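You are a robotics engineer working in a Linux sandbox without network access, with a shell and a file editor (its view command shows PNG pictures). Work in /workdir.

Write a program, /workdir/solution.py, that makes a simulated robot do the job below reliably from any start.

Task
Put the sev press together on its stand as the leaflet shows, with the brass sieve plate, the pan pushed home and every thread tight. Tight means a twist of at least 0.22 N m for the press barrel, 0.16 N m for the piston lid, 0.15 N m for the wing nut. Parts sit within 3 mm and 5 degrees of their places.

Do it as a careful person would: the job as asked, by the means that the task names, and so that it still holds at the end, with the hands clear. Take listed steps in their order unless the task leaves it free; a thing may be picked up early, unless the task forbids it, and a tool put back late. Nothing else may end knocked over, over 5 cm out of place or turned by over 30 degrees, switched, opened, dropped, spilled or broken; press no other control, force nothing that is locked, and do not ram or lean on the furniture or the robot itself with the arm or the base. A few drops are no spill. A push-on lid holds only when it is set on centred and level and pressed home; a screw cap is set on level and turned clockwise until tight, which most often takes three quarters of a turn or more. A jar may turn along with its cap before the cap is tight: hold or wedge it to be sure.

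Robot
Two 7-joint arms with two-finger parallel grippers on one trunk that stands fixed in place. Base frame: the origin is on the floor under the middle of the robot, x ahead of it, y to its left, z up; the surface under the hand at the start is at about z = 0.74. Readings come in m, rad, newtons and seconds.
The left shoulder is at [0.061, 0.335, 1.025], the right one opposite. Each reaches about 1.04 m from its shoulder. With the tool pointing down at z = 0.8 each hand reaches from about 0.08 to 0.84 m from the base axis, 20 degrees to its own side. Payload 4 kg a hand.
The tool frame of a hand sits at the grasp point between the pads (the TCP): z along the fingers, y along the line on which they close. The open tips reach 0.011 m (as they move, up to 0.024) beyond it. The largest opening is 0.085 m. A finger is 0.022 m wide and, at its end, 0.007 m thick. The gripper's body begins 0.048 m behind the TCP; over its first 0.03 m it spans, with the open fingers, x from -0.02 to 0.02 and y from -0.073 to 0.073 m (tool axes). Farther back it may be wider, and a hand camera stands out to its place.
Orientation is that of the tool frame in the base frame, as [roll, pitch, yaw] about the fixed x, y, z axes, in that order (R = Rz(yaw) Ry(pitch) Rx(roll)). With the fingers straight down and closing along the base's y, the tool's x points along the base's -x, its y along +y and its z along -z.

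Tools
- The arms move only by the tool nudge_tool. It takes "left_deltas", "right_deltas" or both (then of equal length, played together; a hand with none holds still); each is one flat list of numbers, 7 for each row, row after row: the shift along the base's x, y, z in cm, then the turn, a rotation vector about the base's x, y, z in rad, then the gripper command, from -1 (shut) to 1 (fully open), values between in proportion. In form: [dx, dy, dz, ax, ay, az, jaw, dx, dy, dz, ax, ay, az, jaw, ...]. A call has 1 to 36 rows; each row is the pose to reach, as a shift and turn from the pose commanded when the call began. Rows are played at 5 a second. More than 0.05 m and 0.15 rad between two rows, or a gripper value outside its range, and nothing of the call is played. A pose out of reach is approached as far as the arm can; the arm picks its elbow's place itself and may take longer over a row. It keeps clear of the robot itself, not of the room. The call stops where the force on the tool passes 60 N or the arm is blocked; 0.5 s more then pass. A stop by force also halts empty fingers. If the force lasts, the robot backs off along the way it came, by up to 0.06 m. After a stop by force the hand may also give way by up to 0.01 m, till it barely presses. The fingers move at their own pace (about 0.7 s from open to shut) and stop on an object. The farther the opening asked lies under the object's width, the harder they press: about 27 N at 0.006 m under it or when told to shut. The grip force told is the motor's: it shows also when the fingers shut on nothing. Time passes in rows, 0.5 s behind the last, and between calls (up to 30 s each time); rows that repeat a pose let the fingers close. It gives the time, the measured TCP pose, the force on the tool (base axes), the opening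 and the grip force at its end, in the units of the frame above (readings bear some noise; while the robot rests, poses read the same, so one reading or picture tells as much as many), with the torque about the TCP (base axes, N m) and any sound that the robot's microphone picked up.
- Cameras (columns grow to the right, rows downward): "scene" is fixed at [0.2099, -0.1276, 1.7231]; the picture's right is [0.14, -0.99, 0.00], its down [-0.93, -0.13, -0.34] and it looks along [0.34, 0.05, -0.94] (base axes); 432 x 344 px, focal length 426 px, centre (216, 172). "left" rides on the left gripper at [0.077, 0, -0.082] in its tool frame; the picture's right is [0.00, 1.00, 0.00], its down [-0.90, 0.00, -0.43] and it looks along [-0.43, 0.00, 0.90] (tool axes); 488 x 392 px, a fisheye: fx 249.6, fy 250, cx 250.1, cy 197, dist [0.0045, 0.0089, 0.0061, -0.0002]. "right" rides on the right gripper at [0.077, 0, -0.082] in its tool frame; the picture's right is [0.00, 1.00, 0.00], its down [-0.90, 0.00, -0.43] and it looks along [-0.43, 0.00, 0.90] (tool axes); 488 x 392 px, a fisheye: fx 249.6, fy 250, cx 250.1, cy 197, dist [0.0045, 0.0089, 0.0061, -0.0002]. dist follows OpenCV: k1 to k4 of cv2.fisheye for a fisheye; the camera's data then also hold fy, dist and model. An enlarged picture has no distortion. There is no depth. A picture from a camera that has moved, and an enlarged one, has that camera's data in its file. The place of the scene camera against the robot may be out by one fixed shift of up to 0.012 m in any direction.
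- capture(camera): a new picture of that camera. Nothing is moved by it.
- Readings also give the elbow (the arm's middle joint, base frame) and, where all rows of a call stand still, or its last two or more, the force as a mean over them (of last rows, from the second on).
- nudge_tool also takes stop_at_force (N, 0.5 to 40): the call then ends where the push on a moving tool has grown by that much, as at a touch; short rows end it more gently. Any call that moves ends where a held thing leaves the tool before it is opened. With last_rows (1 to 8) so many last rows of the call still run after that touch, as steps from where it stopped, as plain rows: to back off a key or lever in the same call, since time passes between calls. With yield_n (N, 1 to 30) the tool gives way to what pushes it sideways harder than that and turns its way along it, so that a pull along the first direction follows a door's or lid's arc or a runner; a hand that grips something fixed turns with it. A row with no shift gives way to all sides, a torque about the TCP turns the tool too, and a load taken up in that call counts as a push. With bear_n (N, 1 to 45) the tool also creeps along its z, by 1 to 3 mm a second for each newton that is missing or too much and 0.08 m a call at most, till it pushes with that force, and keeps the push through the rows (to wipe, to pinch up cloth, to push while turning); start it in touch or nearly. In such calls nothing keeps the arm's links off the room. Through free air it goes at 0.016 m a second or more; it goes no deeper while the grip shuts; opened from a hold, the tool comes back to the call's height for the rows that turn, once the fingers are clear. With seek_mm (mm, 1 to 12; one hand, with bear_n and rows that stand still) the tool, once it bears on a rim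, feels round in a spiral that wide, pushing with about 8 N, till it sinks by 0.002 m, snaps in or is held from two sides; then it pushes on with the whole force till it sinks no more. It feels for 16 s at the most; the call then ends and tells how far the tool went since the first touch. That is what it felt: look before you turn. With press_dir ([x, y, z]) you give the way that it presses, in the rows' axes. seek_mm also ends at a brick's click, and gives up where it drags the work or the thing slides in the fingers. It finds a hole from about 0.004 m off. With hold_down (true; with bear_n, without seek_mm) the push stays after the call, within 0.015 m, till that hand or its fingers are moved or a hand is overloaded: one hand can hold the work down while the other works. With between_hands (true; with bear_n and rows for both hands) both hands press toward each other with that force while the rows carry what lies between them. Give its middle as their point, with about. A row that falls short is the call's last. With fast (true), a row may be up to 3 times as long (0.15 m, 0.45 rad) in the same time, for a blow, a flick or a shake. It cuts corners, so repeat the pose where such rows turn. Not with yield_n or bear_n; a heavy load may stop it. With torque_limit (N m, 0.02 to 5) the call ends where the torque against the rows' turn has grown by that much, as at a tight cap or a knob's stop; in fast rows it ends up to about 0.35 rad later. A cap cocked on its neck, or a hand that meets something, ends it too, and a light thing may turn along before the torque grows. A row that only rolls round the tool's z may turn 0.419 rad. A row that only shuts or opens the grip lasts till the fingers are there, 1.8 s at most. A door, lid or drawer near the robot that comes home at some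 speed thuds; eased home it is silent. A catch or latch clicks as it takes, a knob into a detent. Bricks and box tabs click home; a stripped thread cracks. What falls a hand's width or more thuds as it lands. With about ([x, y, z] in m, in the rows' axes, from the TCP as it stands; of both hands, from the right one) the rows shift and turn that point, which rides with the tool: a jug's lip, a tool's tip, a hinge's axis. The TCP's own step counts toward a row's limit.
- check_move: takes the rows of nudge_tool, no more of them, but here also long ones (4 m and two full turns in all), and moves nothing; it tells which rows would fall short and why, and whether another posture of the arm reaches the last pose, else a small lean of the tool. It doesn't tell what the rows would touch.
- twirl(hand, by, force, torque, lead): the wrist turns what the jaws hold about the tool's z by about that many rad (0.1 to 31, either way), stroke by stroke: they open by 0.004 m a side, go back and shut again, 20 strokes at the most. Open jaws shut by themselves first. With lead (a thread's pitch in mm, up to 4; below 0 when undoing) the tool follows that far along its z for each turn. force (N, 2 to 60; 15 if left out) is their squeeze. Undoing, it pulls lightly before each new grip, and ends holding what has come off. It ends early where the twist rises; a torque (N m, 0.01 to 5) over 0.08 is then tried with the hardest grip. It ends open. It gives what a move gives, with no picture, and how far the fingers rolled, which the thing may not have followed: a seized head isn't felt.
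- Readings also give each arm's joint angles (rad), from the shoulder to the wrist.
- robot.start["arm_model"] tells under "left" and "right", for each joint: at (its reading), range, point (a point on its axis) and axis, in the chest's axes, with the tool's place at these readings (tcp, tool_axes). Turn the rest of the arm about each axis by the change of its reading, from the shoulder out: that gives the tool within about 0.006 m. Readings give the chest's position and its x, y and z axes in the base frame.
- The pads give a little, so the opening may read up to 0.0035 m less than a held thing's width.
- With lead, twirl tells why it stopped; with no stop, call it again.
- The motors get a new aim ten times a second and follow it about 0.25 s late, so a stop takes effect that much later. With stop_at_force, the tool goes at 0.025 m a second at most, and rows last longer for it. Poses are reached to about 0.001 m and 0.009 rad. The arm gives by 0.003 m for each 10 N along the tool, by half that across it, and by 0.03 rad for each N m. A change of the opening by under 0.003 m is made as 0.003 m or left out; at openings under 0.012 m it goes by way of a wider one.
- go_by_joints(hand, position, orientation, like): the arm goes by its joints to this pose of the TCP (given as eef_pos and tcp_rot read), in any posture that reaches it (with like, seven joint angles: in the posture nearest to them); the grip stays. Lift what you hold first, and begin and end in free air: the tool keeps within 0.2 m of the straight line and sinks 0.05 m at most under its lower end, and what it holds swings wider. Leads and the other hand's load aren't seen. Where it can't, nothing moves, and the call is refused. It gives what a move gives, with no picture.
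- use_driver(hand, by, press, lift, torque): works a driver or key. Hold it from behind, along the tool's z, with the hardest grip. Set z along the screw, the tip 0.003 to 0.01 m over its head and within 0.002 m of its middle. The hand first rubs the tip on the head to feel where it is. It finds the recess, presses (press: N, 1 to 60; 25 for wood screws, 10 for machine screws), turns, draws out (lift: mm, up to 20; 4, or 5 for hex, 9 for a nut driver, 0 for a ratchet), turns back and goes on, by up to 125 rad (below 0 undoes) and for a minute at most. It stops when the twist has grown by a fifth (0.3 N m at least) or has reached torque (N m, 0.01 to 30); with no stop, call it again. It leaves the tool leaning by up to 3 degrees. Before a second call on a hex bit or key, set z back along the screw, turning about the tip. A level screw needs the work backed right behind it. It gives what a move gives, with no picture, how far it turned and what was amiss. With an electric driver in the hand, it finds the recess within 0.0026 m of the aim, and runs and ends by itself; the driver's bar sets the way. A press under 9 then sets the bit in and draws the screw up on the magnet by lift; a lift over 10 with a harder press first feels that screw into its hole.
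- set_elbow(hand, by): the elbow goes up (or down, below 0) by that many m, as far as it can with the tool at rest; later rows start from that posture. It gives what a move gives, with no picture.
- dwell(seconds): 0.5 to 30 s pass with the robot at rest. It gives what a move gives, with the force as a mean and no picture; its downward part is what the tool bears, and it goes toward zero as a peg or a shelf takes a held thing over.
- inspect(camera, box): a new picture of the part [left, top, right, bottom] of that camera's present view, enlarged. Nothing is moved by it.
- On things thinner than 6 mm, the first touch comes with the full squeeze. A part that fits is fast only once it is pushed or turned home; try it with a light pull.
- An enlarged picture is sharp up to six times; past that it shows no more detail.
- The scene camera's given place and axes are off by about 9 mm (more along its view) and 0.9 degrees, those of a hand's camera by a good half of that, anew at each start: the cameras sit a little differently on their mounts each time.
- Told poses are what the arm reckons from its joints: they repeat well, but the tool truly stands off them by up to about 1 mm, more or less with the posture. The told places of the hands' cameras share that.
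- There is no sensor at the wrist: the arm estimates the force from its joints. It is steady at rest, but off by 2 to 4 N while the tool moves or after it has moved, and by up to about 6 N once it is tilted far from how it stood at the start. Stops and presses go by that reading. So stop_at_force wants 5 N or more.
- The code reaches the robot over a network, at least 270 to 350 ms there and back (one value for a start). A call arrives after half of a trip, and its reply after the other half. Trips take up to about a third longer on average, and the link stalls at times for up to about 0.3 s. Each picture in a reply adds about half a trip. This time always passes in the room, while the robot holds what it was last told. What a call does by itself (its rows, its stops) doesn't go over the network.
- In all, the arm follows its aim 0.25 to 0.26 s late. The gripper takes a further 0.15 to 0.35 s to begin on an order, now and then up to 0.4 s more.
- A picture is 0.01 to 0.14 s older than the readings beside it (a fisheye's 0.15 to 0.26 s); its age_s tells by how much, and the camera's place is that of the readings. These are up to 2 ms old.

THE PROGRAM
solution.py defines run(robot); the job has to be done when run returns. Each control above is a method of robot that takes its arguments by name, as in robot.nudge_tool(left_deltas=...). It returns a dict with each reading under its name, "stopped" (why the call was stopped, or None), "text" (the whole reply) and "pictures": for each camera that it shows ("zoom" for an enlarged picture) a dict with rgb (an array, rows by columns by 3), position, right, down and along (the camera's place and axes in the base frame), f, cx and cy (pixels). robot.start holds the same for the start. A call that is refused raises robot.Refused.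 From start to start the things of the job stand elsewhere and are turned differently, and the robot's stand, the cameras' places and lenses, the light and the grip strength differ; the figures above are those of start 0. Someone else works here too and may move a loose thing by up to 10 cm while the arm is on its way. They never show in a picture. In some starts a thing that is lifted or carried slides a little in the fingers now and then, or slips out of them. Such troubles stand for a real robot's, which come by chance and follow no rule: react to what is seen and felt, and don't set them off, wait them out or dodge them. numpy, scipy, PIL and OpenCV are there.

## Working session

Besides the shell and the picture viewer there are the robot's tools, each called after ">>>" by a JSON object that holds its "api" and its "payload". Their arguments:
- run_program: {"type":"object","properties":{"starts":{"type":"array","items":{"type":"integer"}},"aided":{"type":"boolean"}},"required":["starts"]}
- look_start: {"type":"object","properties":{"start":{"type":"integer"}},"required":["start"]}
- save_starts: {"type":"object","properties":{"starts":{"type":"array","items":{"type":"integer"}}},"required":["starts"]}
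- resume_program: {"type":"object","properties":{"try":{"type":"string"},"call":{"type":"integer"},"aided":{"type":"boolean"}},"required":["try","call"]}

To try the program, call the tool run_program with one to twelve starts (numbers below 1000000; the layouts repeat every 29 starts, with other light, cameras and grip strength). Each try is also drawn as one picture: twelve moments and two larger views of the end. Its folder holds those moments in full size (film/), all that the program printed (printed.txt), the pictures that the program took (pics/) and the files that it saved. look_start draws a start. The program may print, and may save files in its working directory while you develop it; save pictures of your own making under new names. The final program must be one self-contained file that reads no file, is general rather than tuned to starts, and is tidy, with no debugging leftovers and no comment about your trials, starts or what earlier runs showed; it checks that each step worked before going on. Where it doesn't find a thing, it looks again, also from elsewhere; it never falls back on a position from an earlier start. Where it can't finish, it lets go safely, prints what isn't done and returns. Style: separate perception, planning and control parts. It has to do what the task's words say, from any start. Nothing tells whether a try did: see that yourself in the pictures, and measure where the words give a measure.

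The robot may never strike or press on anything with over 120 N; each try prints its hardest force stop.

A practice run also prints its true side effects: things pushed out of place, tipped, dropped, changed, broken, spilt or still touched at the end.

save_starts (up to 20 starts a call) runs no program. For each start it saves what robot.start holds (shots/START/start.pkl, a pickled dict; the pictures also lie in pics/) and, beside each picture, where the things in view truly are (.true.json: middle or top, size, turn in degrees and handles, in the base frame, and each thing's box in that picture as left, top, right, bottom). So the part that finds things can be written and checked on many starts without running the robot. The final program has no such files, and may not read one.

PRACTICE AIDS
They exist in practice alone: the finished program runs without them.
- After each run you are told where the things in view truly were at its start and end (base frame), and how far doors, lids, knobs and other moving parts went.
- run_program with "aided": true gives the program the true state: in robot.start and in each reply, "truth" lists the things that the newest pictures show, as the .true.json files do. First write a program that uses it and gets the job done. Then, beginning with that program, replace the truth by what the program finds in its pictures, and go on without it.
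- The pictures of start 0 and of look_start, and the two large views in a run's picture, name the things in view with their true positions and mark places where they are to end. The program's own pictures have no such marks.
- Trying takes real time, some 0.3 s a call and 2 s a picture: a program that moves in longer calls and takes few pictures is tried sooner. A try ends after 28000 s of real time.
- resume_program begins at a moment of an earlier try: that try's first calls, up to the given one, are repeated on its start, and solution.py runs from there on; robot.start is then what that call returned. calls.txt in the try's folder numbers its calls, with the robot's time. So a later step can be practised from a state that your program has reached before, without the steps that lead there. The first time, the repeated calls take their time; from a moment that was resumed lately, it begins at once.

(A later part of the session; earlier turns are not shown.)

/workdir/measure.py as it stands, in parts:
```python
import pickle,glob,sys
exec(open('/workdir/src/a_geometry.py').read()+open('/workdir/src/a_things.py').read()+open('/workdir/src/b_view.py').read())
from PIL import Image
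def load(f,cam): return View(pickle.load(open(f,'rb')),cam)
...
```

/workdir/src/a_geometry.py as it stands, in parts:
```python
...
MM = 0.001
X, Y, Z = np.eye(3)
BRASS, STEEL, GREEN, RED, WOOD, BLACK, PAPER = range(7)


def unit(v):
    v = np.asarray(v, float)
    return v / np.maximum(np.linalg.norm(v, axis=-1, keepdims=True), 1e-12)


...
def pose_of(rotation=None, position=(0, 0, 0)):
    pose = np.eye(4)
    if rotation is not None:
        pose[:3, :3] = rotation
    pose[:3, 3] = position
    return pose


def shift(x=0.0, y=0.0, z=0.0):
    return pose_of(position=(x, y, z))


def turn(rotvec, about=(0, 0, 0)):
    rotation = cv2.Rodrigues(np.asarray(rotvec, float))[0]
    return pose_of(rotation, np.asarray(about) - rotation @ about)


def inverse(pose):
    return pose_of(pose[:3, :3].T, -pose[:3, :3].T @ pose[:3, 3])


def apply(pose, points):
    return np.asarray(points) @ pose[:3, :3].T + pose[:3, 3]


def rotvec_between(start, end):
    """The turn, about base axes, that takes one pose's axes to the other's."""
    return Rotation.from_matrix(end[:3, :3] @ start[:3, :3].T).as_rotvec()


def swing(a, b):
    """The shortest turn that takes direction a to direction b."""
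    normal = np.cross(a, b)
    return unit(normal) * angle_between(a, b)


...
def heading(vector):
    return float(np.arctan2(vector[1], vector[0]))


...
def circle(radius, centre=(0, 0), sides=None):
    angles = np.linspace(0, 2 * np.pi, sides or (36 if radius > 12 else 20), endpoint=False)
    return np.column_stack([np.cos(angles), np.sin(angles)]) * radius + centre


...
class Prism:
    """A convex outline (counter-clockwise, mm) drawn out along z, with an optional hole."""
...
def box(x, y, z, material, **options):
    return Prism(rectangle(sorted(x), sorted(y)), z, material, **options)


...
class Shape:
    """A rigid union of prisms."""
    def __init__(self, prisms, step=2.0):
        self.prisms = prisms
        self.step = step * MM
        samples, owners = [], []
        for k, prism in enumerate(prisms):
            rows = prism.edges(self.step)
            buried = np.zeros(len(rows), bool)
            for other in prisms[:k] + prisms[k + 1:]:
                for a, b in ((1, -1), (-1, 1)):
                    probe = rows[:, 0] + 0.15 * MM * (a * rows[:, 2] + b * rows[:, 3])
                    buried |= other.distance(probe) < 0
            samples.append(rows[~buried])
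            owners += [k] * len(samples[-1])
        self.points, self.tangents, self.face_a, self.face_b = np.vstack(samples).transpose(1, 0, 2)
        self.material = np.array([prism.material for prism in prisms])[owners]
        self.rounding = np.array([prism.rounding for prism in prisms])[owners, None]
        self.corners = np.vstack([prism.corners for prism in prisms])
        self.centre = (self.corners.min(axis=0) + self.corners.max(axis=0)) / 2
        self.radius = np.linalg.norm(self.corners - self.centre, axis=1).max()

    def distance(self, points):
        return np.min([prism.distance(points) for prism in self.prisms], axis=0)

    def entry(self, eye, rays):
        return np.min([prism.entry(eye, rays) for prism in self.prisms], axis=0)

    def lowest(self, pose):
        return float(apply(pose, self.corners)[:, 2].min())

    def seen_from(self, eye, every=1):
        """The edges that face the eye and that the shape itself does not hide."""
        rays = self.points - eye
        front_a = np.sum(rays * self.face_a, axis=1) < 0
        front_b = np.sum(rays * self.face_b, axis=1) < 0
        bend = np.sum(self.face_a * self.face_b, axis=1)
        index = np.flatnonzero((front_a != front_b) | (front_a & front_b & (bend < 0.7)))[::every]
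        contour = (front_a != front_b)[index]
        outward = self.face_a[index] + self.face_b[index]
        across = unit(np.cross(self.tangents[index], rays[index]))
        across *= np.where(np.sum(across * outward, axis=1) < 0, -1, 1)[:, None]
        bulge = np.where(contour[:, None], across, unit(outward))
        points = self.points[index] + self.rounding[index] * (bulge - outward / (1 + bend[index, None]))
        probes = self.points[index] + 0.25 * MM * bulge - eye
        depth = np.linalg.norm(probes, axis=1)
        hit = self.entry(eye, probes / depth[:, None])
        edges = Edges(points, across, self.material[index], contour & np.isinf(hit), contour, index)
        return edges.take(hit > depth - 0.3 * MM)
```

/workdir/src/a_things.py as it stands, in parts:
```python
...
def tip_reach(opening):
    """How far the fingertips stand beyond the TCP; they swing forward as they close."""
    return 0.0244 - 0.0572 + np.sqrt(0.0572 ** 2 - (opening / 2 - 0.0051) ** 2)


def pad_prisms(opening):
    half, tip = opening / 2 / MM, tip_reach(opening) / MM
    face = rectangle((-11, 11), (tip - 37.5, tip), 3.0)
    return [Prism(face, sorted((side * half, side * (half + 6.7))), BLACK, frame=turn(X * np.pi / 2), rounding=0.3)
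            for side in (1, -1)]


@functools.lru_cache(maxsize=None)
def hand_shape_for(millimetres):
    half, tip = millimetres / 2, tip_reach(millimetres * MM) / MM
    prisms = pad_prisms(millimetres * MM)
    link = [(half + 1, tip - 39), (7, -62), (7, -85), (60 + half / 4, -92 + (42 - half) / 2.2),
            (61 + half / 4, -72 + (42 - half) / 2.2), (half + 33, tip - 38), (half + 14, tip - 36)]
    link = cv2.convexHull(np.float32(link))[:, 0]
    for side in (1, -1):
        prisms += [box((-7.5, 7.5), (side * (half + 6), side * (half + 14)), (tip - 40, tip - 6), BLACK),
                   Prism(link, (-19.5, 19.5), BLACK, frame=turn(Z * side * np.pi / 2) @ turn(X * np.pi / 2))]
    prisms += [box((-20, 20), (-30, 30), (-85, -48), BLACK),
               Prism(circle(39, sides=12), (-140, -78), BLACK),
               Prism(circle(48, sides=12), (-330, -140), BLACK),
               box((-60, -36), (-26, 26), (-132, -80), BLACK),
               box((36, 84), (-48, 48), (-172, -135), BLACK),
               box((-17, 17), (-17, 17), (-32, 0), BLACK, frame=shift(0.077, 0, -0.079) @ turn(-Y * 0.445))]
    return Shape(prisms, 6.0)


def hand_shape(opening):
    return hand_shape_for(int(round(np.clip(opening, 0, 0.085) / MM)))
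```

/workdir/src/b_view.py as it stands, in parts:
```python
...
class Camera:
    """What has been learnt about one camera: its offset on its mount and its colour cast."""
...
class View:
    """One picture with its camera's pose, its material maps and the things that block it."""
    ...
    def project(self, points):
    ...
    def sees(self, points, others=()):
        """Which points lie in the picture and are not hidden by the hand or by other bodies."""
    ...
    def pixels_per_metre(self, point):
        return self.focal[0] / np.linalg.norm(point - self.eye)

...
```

```bash
cd /workdir && python3 - <<'E'
import re
g=open('src/a_geometry.py').read()
old=g[g.index("        self.corners = np.vstack([prism.corners for prism in prisms])"):g.index("    def seen_from(self, eye, every=1):")]
new='''        self.corners = np.vstack([prism.corners for prism in prisms])
        self.low, self.high = self.corners.min(axis=0), self.corners.max(axis=0)
        self.centre = (self.low + self.high) / 2
        self.radius = np.linalg.norm(self.corners - self.centre, axis=1).max()
        spaced = np.unique(np.round(self.points / (4 * MM)), axis=0, return_index=True)[1]
        self.probes = np.vstack([self.points[spaced], self.corners])

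    def distance(self, points):
        return np.min([prism.distance(points) for prism in self.prisms], axis=0)

    def entry(self, eye, rays):
        return np.min([prism.entry(eye, rays) for prism in self.prisms], axis=0)

    def lowest(self, pose):
        return float((self.corners @ pose[2, :3]).min() + pose[2, 3])

'''
g=g.replace(old,new)
g+='''

def gap_between(body, other, limit):
    """The distance between two (shape, pose) bodies, or limit if it is at least that."""
    relative = inverse(other[1]) @ body[1]
    apart = np.linalg.norm(apply(relative, body[0].centre) - other[0].centre)
    if apart > body[0].radius + other[0].radius + limit:
        return limit
    for moved, fixed, pose in ((body[0], other[0], relative), (other[0], body[0], inverse(relative))):
        points = apply(pose, moved.probes)
        near = np.all((points > fixed.low - limit) & (points < fixed.high + limit), axis=1)
        if near.any():
            limit = min(limit, float(fixed.distance(points[near]).min()))
    return limit
'''
open('src/a_geometry.py','w').write(g)
t=open('src/a_things.py').read()
old=t[t.index("@functools.lru_cache"):]
new='''@functools.lru_cache(maxsize=None)
def gripper_shapes(millimetres):
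    half, tip = millimetres / 2, tip_reach(millimetres * MM) / MM
    fingers = pad_prisms(millimetres * MM) + [box((-20, 20), (-30, 30), (-85, -48), BLACK)]
    link = [(half + 1, tip - 39), (7, -62), (7, -85), (60 + half / 4, -92 + (42 - half) / 2.2),
            (61 + half / 4, -72 + (42 - half) / 2.2), (half + 33, tip - 38), (half + 14, tip - 36)]
    link = cv2.convexHull(np.float32(link))[:, 0]
    for side in (1, -1):
        fingers += [box((-7.5, 7.5), (side * (half + 6), side * (half + 14)), (tip - 40, tip - 6), BLACK),
                    Prism(link, (-19.5, 19.5), BLACK, frame=turn(Z * side * np.pi / 2) @ turn(X * np.pi / 2))]
    wrist = [Prism(circle(39, sides=12), (-140, -78), BLACK),
             Prism(circle(48, sides=12), (-330, -140), BLACK),
             box((-60, -36), (-26, 26), (-132, -80), BLACK),
             box((36, 84), (-48, 48), (-172, -135), BLACK),
             box((-17, 17), (-17, 17), (-32, 0), BLACK, frame=shift(0.077, 0, -0.079) @ turn(-Y * 0.445))]
    return Shape(fingers, 6.0), Shape(fingers + wrist, 6.0)


def finger_shape(opening):
    """The part of the hand that its own camera sees."""
    return gripper_shapes(int(round(np.clip(opening, 0, WIDEST) / MM)))[0]


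def hand_shape(opening):
    return gripper_shapes(int(round(np.clip(opening, 0, WIDEST) / MM)))[1]
'''
t=t.replace(old,new)
open('src/a_things.py','w').write(t)
g=open('src/a_geometry.py').read()
g=g.replace("X, Y, Z = np.eye(3)\n","X, Y, Z = np.eye(3)\nWIDEST = 0.085\nDOWN = np.diag([-1.0, 1.0, -1.0, 1.0])\n")
open('src/a_geometry.py','w').write(g)
E
cat > src/c_reach.py <<'E'


# ======================================================================================
# Planning
# ======================================================================================

class Kinematics:
    """An arm's posture for a tool pose, with the elbow at the top of its circle."""

    def __init__(self, model, chest):
        points = np.array(model["point"])
        self.shoulder = points[1] + chest
        self.upper = np.linalg.norm(points[3] - points[1])
        self.fore = np.linalg.norm(points[5] - points[3])
        self.hand = np.linalg.norm(model["tcp"] - points[5])
        self.outward = np.sign(self.shoulder[1])

    def posture(self, poses):
        """The elbow's place, the wrist's distance, and the forearm twist, wrist bend and roll."""
        poses = np.asarray(poses)
        tool_x, tool_z = poses[..., :3, 0], poses[..., :3, 2]
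        wrist = poses[..., :3, 3] - self.hand * tool_z
        span = np.linalg.norm(wrist - self.shoulder, axis=-1, keepdims=True)
        along = (wrist - self.shoulder) / span
        hinge = unit(np.cross(Z, along))
        foot = (self.upper ** 2 - self.fore ** 2 + span ** 2) / (2 * span)
        rise = np.sqrt(np.maximum(self.upper ** 2 - foot ** 2, 0))
        elbow = self.shoulder + foot * along + rise * np.cross(along, hinge)
        forearm = unit(wrist - elbow)
        pitch_axis = unit(np.cross(forearm, tool_z))
        twist = np.arctan2(np.sum(np.cross(hinge, pitch_axis) * forearm, -1), np.sum(hinge * pitch_axis, -1))
        bend = np.arccos(np.clip(np.sum(forearm * tool_z, -1), -1, 1))
        roll = np.arctan2(-np.sum(pitch_axis * tool_x, -1), np.sum(np.cross(tool_z, pitch_axis) * tool_x, -1))
        return elbow, span[..., 0], twist, bend, roll

    def roll(self, poses):
        return self.posture(poses)[4]

    def slack(self, poses, any_roll=False):
        """How far the poses are inside the reach: in m, with 0.1 m for each rad of joint travel."""
        _, span, twist, bend, roll = self.posture(poses)
        angles = [2.3 - np.abs(twist), bend - 0.4, 1.92 - bend, 2.7 - np.abs(roll) * (not any_roll)]
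        return np.min([self.upper + self.fore - 0.011 - span, span - 0.3, 0.1 * np.min(angles, axis=0)], axis=0)

    def joints(self, pose):
        elbow, span, twist, bend, roll = self.posture(pose)
        upper = elbow - self.shoulder
        ahead = unit((pose[:3, 3] - self.hand * pose[:3, 2] - self.shoulder) * [1, 1, 0])
        crook = np.arccos((span ** 2 - self.upper ** 2 - self.fore ** 2) / (2 * self.upper * self.fore))
        angles = [-self.outward * heading(ahead), np.arctan2(upper @ ahead, upper[2]), 0.0, crook,
                  self.outward * twist, bend, self.outward * roll]
        return [float(angle) for angle in angles]

    def blend(self, start, end):
        """Poses from start to end, rolling the way round that keeps the last joint off its stop."""
        tilt = swing(start[:3, 2], end[:3, 2])
        rest = inverse(turn(tilt) @ start) @ end
        spin = heading(rest[:3, 0])
        for _ in range(2):
            travel = np.linalg.norm(end[:3, 3] - start[:3, 3])
            count = int(max(travel / 0.03, np.hypot(spin, np.linalg.norm(tilt)) / 0.11)) + 1
            path = np.array([turn(tilt * t) @ start @ turn(Z * spin * t) for t in np.linspace(0, 1, count + 1)])
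            path[:, :3, 3] = np.linspace(start[:3, 3], end[:3, 3], count + 1)
            rolls = self.roll(path)
            wraps = np.round((np.unwrap(rolls)[-1] - rolls[-1]) / (2 * np.pi))
            if not wraps:
                break
            spin -= 2 * np.pi * wraps
        return path[1:]


def straight(start, end, step=0.03):
    """Poses along the short way from start to end."""
    rotvec = rotvec_between(start, end)
    travel = end[:3, 3] - start[:3, 3]
    count = int(max(np.linalg.norm(travel) / step, np.linalg.norm(rotvec) / 0.11)) + 1
    return np.array([shift(*(travel * t)) @ turn(rotvec * t, start[:3, 3]) @ start
                     for t in np.linspace(0, 1, count + 1)[1:]])
E
python3 - <<'E'
import pickle
exec(''.join(open(f'/workdir/src/{n}.py').read() for n in('a_geometry','a_things','b_view','c_reach')))
def fk(m,q,chest):
    T=np.eye(4)
    for a,p,q0,qq in zip(m['axis'],m['point'],m['at'],q): T=T@turn(unit(a)*(qq-q0),p)
    return shift(*chest)@T@pose_of(np.array(m['tool_axes']).T,m['tcp'])
for s in (3,8):
  d=pickle.load(open(f'/workdir/shots/{s}/start.pkl','rb'))
  for h in('left','right'):
    k=Kinematics(d['arm_model'][h],d['chest position'])
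    for P in (shift(.55,.1,.9)@turn([0.4,0.2,0])@turn(Z*2)@DOWN, shift(.5,-.1,.9)@turn([-0.5,-0.2,0])@turn(Z*-2)@DOWN):
        q=k.joints(P); T=fk(d['arm_model'][h],q,d['chest position'])
        print(h,np.round(q,2),(T[:3,3]-P[:3,3]).round(3),rotvec_between(P,T).round(3),k.slack(P).round(3))
E
```

```text
left [0.57 0.99 0.   0.84 0.22 1.71 0.56] [ 0.    -0.006 -0.   ] [ 0.  0. -0.] 0.021
left [ 0.65  0.61  0.    1.67 -0.63  0.47 -1.28] [ 0.    -0.006  0.   ] [ 0.  0. -0.] 0.007
right [ 0.52  0.93  0.    0.96 -0.47  1.26 -1.51] [0.001 0.006 0.   ] [ 0.  0. -0.] 0.066
right [0.79 0.72 0.   1.43 0.52 1.26 0.12] [ 0.     0.006 -0.   ] [ 0.  0. -0.] 0.066
left [0.57 0.98 0.   0.85 0.22 1.7  0.55] [-0.002 -0.006 -0.   ] [-0.  0.  0.] 0.022
left [ 0.65  0.6   0.    1.68 -0.63  0.47 -1.28] [-0.001 -0.006  0.   ] [0. 0. 0.] 0.007
right [ 0.52  0.92  0.    0.98 -0.47  1.25 -1.51] [-0.003  0.006  0.   ] [-0. -0.  0.] 0.067
right [0.79 0.72 0.   1.44 0.52 1.26 0.12] [-0.003  0.006 -0.   ] [ 0. -0.  0.] 0.066
```

```bash
cd /workdir && python3 - <<'E'
t=open('src/c_reach.py').read()
t=t.replace("self.shoulder = points[1] + chest","self.shoulder = np.array([*points[0, :2], points[1, 2]]) + chest")
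t+='''

def clearance(moving, obstacles, limit=0.03):
    """The least distance of the moving bodies from the obstacles, the table and the room."""
    for shape, pose in moving:
        corners = apply(pose, shape.corners)
        limit = min(limit, corners[:, 2].min() - TABLE, ROOM[1] - corners[:, 1].max(),
                    corners[:, 1].min() - ROOM[0])
        for obstacle in obstacles:
            limit = gap_between((shape, pose), obstacle, limit)
    return limit


def carried(load, pose):
    return [(shape, pose @ offset) for shape, offset in load]


def route(kinematics, start, goal, load, obstacles):
    """A clear path for the tool and its load, lifted and drawn in as far as needed, or None."""
    ends = min(clearance(carried(load, pose), obstacles) for pose in (start, goal))
    slack = min(0.0, *kinematics.slack([start, goal])) - 0.004
    far = np.linalg.norm(goal[:2, 3] - start[:2, 3]) > 0.1 or np.linalg.norm(rotvec_between(start, goal)) > 0.6
    floors = [min(shape.lowest(pose) for shape, pose in carried(load, end)) for end in (start, goal)]

    def via(pose, rise, pull):
        inward = unit((kinematics.shoulder - pose[:3, 3]) * [1, 1, 0])
        return shift(*(pull * inward + max(rise, 0) * Z)) @ pose

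    for height, pull in DETOURS:
        if far and not height:
            continue
        stops = [via(pose, TABLE + height - floor, pull) for pose, floor in zip((start, goal), floors)]
        stops = [start] + [stop for stop, end in zip(stops, (start, goal)) if not np.allclose(stop, end)] + [goal]
        path = np.concatenate([kinematics.blend(a, b) for a, b in itertools.pairwise(stops)])
        if kinematics.slack(path).min() < slack:
            continue
        away = np.minimum(*(np.linalg.norm(path[:, :3, 3] - end[:3, 3], axis=1) for end in (start, goal)))
        needed = np.minimum(0.02, 0.7 * ends - 0.001 + 0.15 * away)
        if all(clearance(carried(load, pose), obstacles, 0.021) >= least for pose, least in zip(path, needed)):
            return path
    return None


@functools.lru_cache(maxsize=None)
def sight_lines():
    """Tool axes, and rays of the hand's camera that pass clear of the fingers, for viewing."""
    axes, rays, costs = [], [], []
    for azimuth, lean, bearing, aside in itertools.product(
            np.arange(24) * np.pi / 12, (0, 0.2, 0.4, -0.2), (0.05, 0.25, 0.42), (0, 0.35, -0.35)):
        axes.append(turn(Z * azimuth) @ DOWN @ turn(-Y * lean))
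        rays.append(unit([-np.sin(bearing), np.sin(aside), np.cos(bearing)]))
        costs.append(0.5 * abs(lean) + 0.4 * abs(aside) + 0.3 * abs(bearing - 0.3))
    return np.array(axes), np.array(rays), np.array(costs)


def viewpoints(kinematics, start, point, distance, slant, eyes=()):
    """Reachable tool poses that view the point at about this slant and from a new side, best first."""
    poses, rays, costs = (values.copy() for values in sight_lines())
    sight = np.einsum("nij,nj->ni", poses[:, :3, :3], rays)
    poses[:, :3, 3] = point - distance * sight - poses[:, :3, :3] @ CAMERA_PLACE
    costs += 3 * np.abs(np.arccos(-sight[:, 2]) - slant)
    costs += np.linalg.norm(poses[:, :3, 3] - start[:3, 3], axis=1)
    costs += 0.15 * np.abs(kinematics.roll(poses) - kinematics.roll(start))
    for eye in eyes:
        costs += 4 * np.maximum(0.85 - np.arccos(np.clip(sight @ unit(point - eye), -1, 1)), 0)
    order = [k for k in np.argsort(costs)]
    reachable = kinematics.slack(poses) > 0.005
    return [(costs[k], poses[k]) for k in order if reachable[k]]
'''
t=t.replace('''class Kinematics:''','''ROOM = (-0.75, 0.53)
DETOURS = ((0, 0), (0.09, 0), (0.13, 0), (0.09, 0.05), (0.17, 0), (0.13, 0.06), (0.24, 0), (0.17, 0.1),
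           (0.24, 0.05), (0.24, 0.12), (0.24, 0.2), (0.3, 0.12), (0.3, 0.25), (0.05, 0), (0.05, 0.05))


class Kinematics:''')
open('src/c_reach.py','w').write(t)
g=open('src/a_geometry.py').read()
g=g.replace("WIDEST = 0.085\n","TABLE = 0.74\nWIDEST = 0.085\nCAMERA_PLACE = np.array([0.077, 0, -0.082])\n")
open('src/a_geometry.py','w').write(g)
E
cat > src/d_arm.py <<'E'


# ======================================================================================
# Control
# ======================================================================================

class Trouble(Exception):
    """A step did not work out."""


class Arm:
    """One arm with its gripper and its camera."""

    def __init__(self, robot, side):
        self.robot, self.side = robot, side
        self.reply = robot.start
        self.kinematics = Kinematics(robot.start["arm_model"][side], robot.start["chest position"])
        self.camera = Camera()
        self.overview = View(robot.start["pictures"][side], self.camera)
        self.first_pose = self.pose
        self.jaw = WIDEST
        self.held = None
        self.in_hand = None
        place = np.array([0.42, 0.38 * self.kinematics.outward, 1.06])
        self.rest = shift(*place) @ turn(Z * np.pi) @ DOWN

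    def reading(self, name):
        return np.array(self.reply[f"{self.side}_{name}"])

    @property
    def pose(self):
        return pose_of(Rotation.from_euler("xyz", self.reading("tcp_rot")).as_matrix(), self.reading("eef_pos"))

    @property
    def opening(self):
        return float(self.reading("opening"))

    @property
    def load(self):
        """The hand and what it holds, as bodies in the tool frame."""
        hand = [(hand_shape(self.opening), np.eye(4))]
        return hand + [(self.held.shape, self.in_hand)] if self.held else hand

    def send(self, path, **options):
        """Plays up to 36 poses as one call and returns why it stopped early, if it did."""
        start = self.pose
        jaw = float(np.clip(2 * self.jaw / WIDEST - 1, -1, 1))
        rows = [[*(100 * (pose[:3, 3] - start[:3, 3])), *rotvec_between(start, pose), jaw] for pose in path]
        self.reply = self.robot.nudge_tool(**{f"{self.side}_deltas": np.ravel(rows).tolist()}, **options)
        return self.reply["stopped"]

    def follow(self, path):
        """Moves along a path through free air."""
        while len(path):
            turns = [np.linalg.norm(rotvec_between(self.pose, pose)) for pose in path[:36]]
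            count = max(1, int(np.argmax(np.append(turns, np.pi) > 1.9)))
            stopped = self.send(path[:count])
            if stopped:
                raise Trouble(f"the {self.side} arm was stopped: {stopped}")
            goal, path = path[count - 1], path[count:]
            if np.linalg.norm(goal[:3, 3] - self.pose[:3, 3]) > 0.008 or np.linalg.norm(rotvec_between(goal, self.pose)) > 0.04:
                raise Trouble(f"the {self.side} arm fell short")
            self.raise_elbow()

    def raise_elbow(self):
        top = self.kinematics.posture(self.pose)[0]
        if np.linalg.norm(top - self.reading("elbow")) > 0.05:
            self.reply = self.robot.set_elbow(hand=self.side, by=0.3)

    def unwind(self, pose):
        """Goes to a pose in free air by the joints, into the posture that the plans count on."""
        angles = Rotation.from_matrix(pose[:3, :3]).as_euler("xyz")
        self.reply = self.robot.go_by_joints(hand=self.side, position=pose[:3, 3].tolist(),
                                             orientation=angles.tolist(), like=self.kinematics.joints(pose))

    def set_jaw(self, opening):
        self.jaw = min(opening, WIDEST)
        self.send([self.pose])

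    def picture(self, point=None, radius=0.0):
        """A view from the hand's camera: all of it, or enlarged on a ball round a point."""
        fingers = [(finger_shape(self.opening), self.pose)]
        if point is None:
            return View(self.robot.capture(camera=self.side)["pictures"][self.side], self.camera, fingers)
        point = apply(self.first_pose @ inverse(self.pose), point)
        size = self.overview.size
        half = np.clip(radius * self.overview.pixels_per_metre(point), size[0] / 12, size[1] / 2 - 1)
        middle = np.clip(self.overview.project(point), half, size - half)
        window = np.round(np.concatenate([middle - half, middle + half])).astype(int).tolist()
        return View(self.robot.inspect(camera=self.side, box=window)["pictures"]["zoom"], self.camera, fingers)
E
cat > build.py <<'E'
import sys,glob
parts=sorted(glob.glob('/workdir/src/*.py'))
src=''.join(open(p).read() for p in parts)
for tail in sys.argv[1:]: src+='\n\n'+open(tail).read()
open('/workdir/solution.py','w').write(src)
print(len(src.splitlines()),'lines')
E
mkdir -p x && cat > x/gather.py <<'E'
import pickle,sys,time
def run(robot):
    arms={s:Arm(robot,s) for s in('left','right')}
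    T={t['name']:t for t in robot.start['truth']}
    data={'start':{s:robot.start['pictures'][s] for s in arms},'views':[]}
    class Spy:
        def __getattr__(s,n):
            f=getattr(robot,n)
            if not callable(f): return f
            def g(**k):
                r=f(**k)
                for t in r.get('truth') or []: T[t['name']]=t
                if r.get('pictures'): Spy.last=list(r['pictures'].values())[0]
                if n=='set_elbow': print('elbow',r[k['hand']+'_elbow'],arms[k['hand']].reading('elbow'),arms[k['hand']].kinematics.posture(arms[k['hand']].pose)[0].round(3))
                return r
            return g
    for a in arms.values(): a.robot=Spy(); a.unwind(a.rest)
    def obstacles(arm):
        o=[(hand_shape(.085),b.pose) for b in arms.values() if b is not arm]
        lf=[v for k,v in T.items() if 'leaf' in k]
        x=lf[0]['centre'][0]-0.11 if lf else 0.77
        o.append((WALL,shift(x,0,TABLE))); o.append((LOW,shift(0,0,TABLE)))
        return o
    WALL=Shape([box((0,200),(-330,330),(0,270),PAPER)],20); LOW=Shape([box((350,950),(-600,600),(0,80),PAPER)],20)
    def shoot(arm,tag,p=None,r=0):
        v=arm.picture(p,r); data['views'].append(dict(tag=tag,side=arm.side,pic=Spy.last,tool=arm.pose,opening=arm.opening,q=arm.reading('joint angles'))); return v
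    def goto(arm,cands):
        for c,p in cands:
            if clearance(carried(arm.load,p),obstacles(arm))<0.015: continue
            path=route(arm.kinematics,arm.pose,p,arm.load,obstacles(arm))
            if path is not None:
                try: arm.follow(path)
                except Trouble as e: print('TROUBLE',e,p[:3,3],arm.reading('joint angles'),arm.kinematics.joints(p),arm.reply['text'][-300:]); arm.unwind(arm.rest); continue
                return True
        print('no view'); return False
    for arm in arms.values():
        k=arm.kinematics; o=k.outward
        for x,y,az in ((0.56,0.27 if o>0 else -0.36,-o*np.pi/2),(0.53,0.02*o,-o*np.pi/2)):
            goto(arm,[(0,shift(x,y,1.04)@turn(Z*az)@DOWN)]); shoot(arm,'survey')
        c=np.array(T['press stand']['centre']); eyes=[]
        for i,(dist,slant,roll) in enumerate(((.24,.6,-2.2),(.3,.1,-1.1),(.23,.55,0),(.21,.1,1.1),(.24,.6,2.2),(.32,.7,1.5))):
            cands=viewpoints(k,arm.pose,c,dist,slant)
            cands.sort(key=lambda e:e[0]+2*abs(k.roll(e[1])-roll*o))
            if goto(arm,cands): shoot(arm,'cal',c,0.105)
        for w in (0.06,0.02):
            arm.set_jaw(w); shoot(arm,'pads',apply(arm.pose,[0,0,0.005]),0.05 if w>.03 else .035)
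        arm.set_jaw(WIDEST)
        names=['catch pan','lugged cup','brass sieve plate','steel slot plate'] if o>0 else ['press barrel','piston lid','crank','wing nut']
        for n in names:
            c=np.array(T[n]['centre']); eyes=[]
            for j in range(2 if 'steel' not in n else 1):
                if goto(arm,viewpoints(k,arm.pose,c,0.23,0.5,eyes)):
                    eyes.append(shoot(arm,n,c+np.random.randn(3)*[.006,.006,0],0.085 if 'pan' in n else 0.07).eye)
        goto(arm,[(0,arm.rest)])
    data['truth']=T
    pickle.dump(data,open('data.pkl','wb')); print('clock',arm.reply['clock'])
E
python3 build.py x/gather.py
```

```text
820 lines
```

>>> {"api": "run_program", "payload": {"starts": [0,4], "aided": true}}

```text
start 0: the program ran to its end; ended at 151 s after 85 calls; force stops 0; side effects: none; picture: runs/010_start0/film.png
truly, at the start (base frame, m): press stand middle [0.583, -0.035, 0.777], turned -85.0 degrees; catch pan middle [0.666, 0.234, 0.771], turned -95.0 degrees; lugged cup middle [0.514, 0.175, 0.762], turned -169.0 degrees; brass sieve plate middle [0.603, 0.124, 0.759], turned -95.0 degrees; crank middle [0.507, -0.415, 0.759], turned -22.0 degrees; press barrel middle [0.593, -0.174, 0.775], turned 136.0 degrees; piston lid middle [0.672, -0.327, 0.779], turned -161.0 degrees; wing nut middle [0.605, -0.317, 0.757], turned -98.0 degrees; barrel board middle [0.602, -0.274, 0.748], turned -87.0 degrees; cup and plate board middle [0.619, 0.183, 0.749], turned -95.0 degrees; steel slot plate middle [0.678, 0.118, 0.759], turned -95.0 degrees
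truly, at the end (base frame, m): press stand middle [0.583, -0.035, 0.777], turned -85.0 degrees; catch pan middle [0.666, 0.234, 0.771], turned -95.0 degrees; lugged cup middle [0.514, 0.175, 0.762], turned -169.0 degrees; brass sieve plate middle [0.603, 0.124, 0.759], turned -95.0 degrees; crank middle [0.507, -0.415, 0.759], turned -22.0 degrees; press barrel middle [0.593, -0.174, 0.775], turned 136.0 degrees; piston lid middle [0.672, -0.327, 0.779], turned -161.0 degrees; wing nut middle [0.605, -0.317, 0.757], turned -98.0 degrees; barrel board middle [0.602, -0.274, 0.748], turned -87.0 degrees; cup and plate board middle [0.619, 0.183, 0.749], turned -95.0 degrees
elbow [0.341, 0.207, 1.3131] [0.368  0.2469 1.2991] [0.324 0.18  1.316]
elbow [0.2919, 0.2169, 1.3571] [0.3112 0.24   1.351 ] [0.266 0.185 1.361]
elbow [0.3489, 0.261, 1.3221] [0.3501 0.2451 1.3181] [0.351 0.313 1.328]
elbow [0.352, 0.2851, 1.3249] [0.352  0.2579 1.3191] [0.352 0.317 1.327]
elbow [0.3178, -0.2769, 1.3529] [ 0.341  -0.3239  1.3381] [ 0.301 -0.237  1.357]
elbow [0.2959, -0.2191, 1.3551] [ 0.31   -0.233   1.3491] [ 0.26  -0.175  1.361]
elbow [0.246, -0.3249, 1.4019] [ 0.2562 -0.301   1.396 ] [ 0.226 -0.381  1.408]
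elbow [0.297, -0.328, 1.3718] [ 0.3019 -0.292   1.367 ] [ 0.296 -0.347  1.373]
clock 151.0

start 4: the program ran to its end; ended at 146 s after 83 calls; force stops 0; side effects: none; picture: runs/010_start4/film.png
truly, at the start (base frame, m): press stand middle [0.671, 0.031, 0.777], turned 92.0 degrees; catch pan middle [0.659, 0.325, 0.771], turned -90.0 degrees; lugged cup middle [0.519, 0.218, 0.762], turned -73.0 degrees; brass sieve plate middle [0.606, 0.21, 0.759], turned -90.0 degrees; crank middle [0.579, -0.202, 0.769], turned -79.0 degrees; press barrel middle [0.575, -0.116, 0.775], turned 13.0 degrees; piston lid middle [0.768, -0.226, 0.759], turned 100.0 degrees; wing nut middle [0.586, -0.31, 0.747], turned 133.0 degrees; cup and plate board middle [0.616, 0.27, 0.749], turned -90.0 degrees; steel slot plate middle [0.681, 0.21, 0.759], turned -90.0 degrees; barrel board middle [0.591, -0.186, 0.748], turned -84.0 degrees; press leaflet middle [0.907, 0.095, 0.873], turned -90.0 degrees
truly, at the end (base frame, m): press stand middle [0.671, 0.031, 0.777], turned 92.0 degrees; catch pan middle [0.659, 0.325, 0.771], turned -90.0 degrees; lugged cup middle [0.519, 0.218, 0.762], turned -73.0 degrees; brass sieve plate middle [0.606, 0.21, 0.759], turned -90.0 degrees; crank middle [0.579, -0.202, 0.769], turned -79.0 degrees; press barrel middle [0.575, -0.116, 0.775], turned 13.0 degrees; piston lid middle [0.768, -0.226, 0.759], turned 100.0 degrees; wing nut middle [0.586, -0.31, 0.747], turned 133.0 degrees; cup and plate board middle [0.616, 0.27, 0.749], turned -90.0 degrees; barrel board middle [0.591, -0.186, 0.748], turned -84.0 degrees; steel slot plate middle [0.681, 0.21, 0.759], turned -90.0 degrees
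truly, parts that move: teal mailer right inner wall turns from 90 (shut) to 0 (open) degrees: 0 at the start, 0 to 0 on the way, 0 at the end
elbow [0.3809, 0.285, 1.2931] [0.385  0.296  1.2891] [0.36  0.231 1.302]
elbow [0.3339, 0.1899, 1.3122] [0.365  0.2301 1.2959] [0.316 0.164 1.314]
elbow [0.354, -0.1629, 1.2759] [ 0.365 -0.174  1.27 ] [ 0.323 -0.127  1.282]
elbow [0.361, -0.26, 1.31] [ 0.3589 -0.2332  1.3049] [ 0.364 -0.286  1.312]
elbow [0.3601, -0.232, 1.3029] [ 0.3551 -0.2089  1.2989] [ 0.365 -0.259  1.305]
elbow [0.2809, -0.284, 1.38] [ 0.279  -0.249   1.3749] [ 0.283 -0.307  1.381]
clock 145.8
```

```bash
cd /workdir && sed -i "/if n=='set_elbow'/d" x/gather.py && python3 build.py x/gather.py
```

```text
819 lines
```

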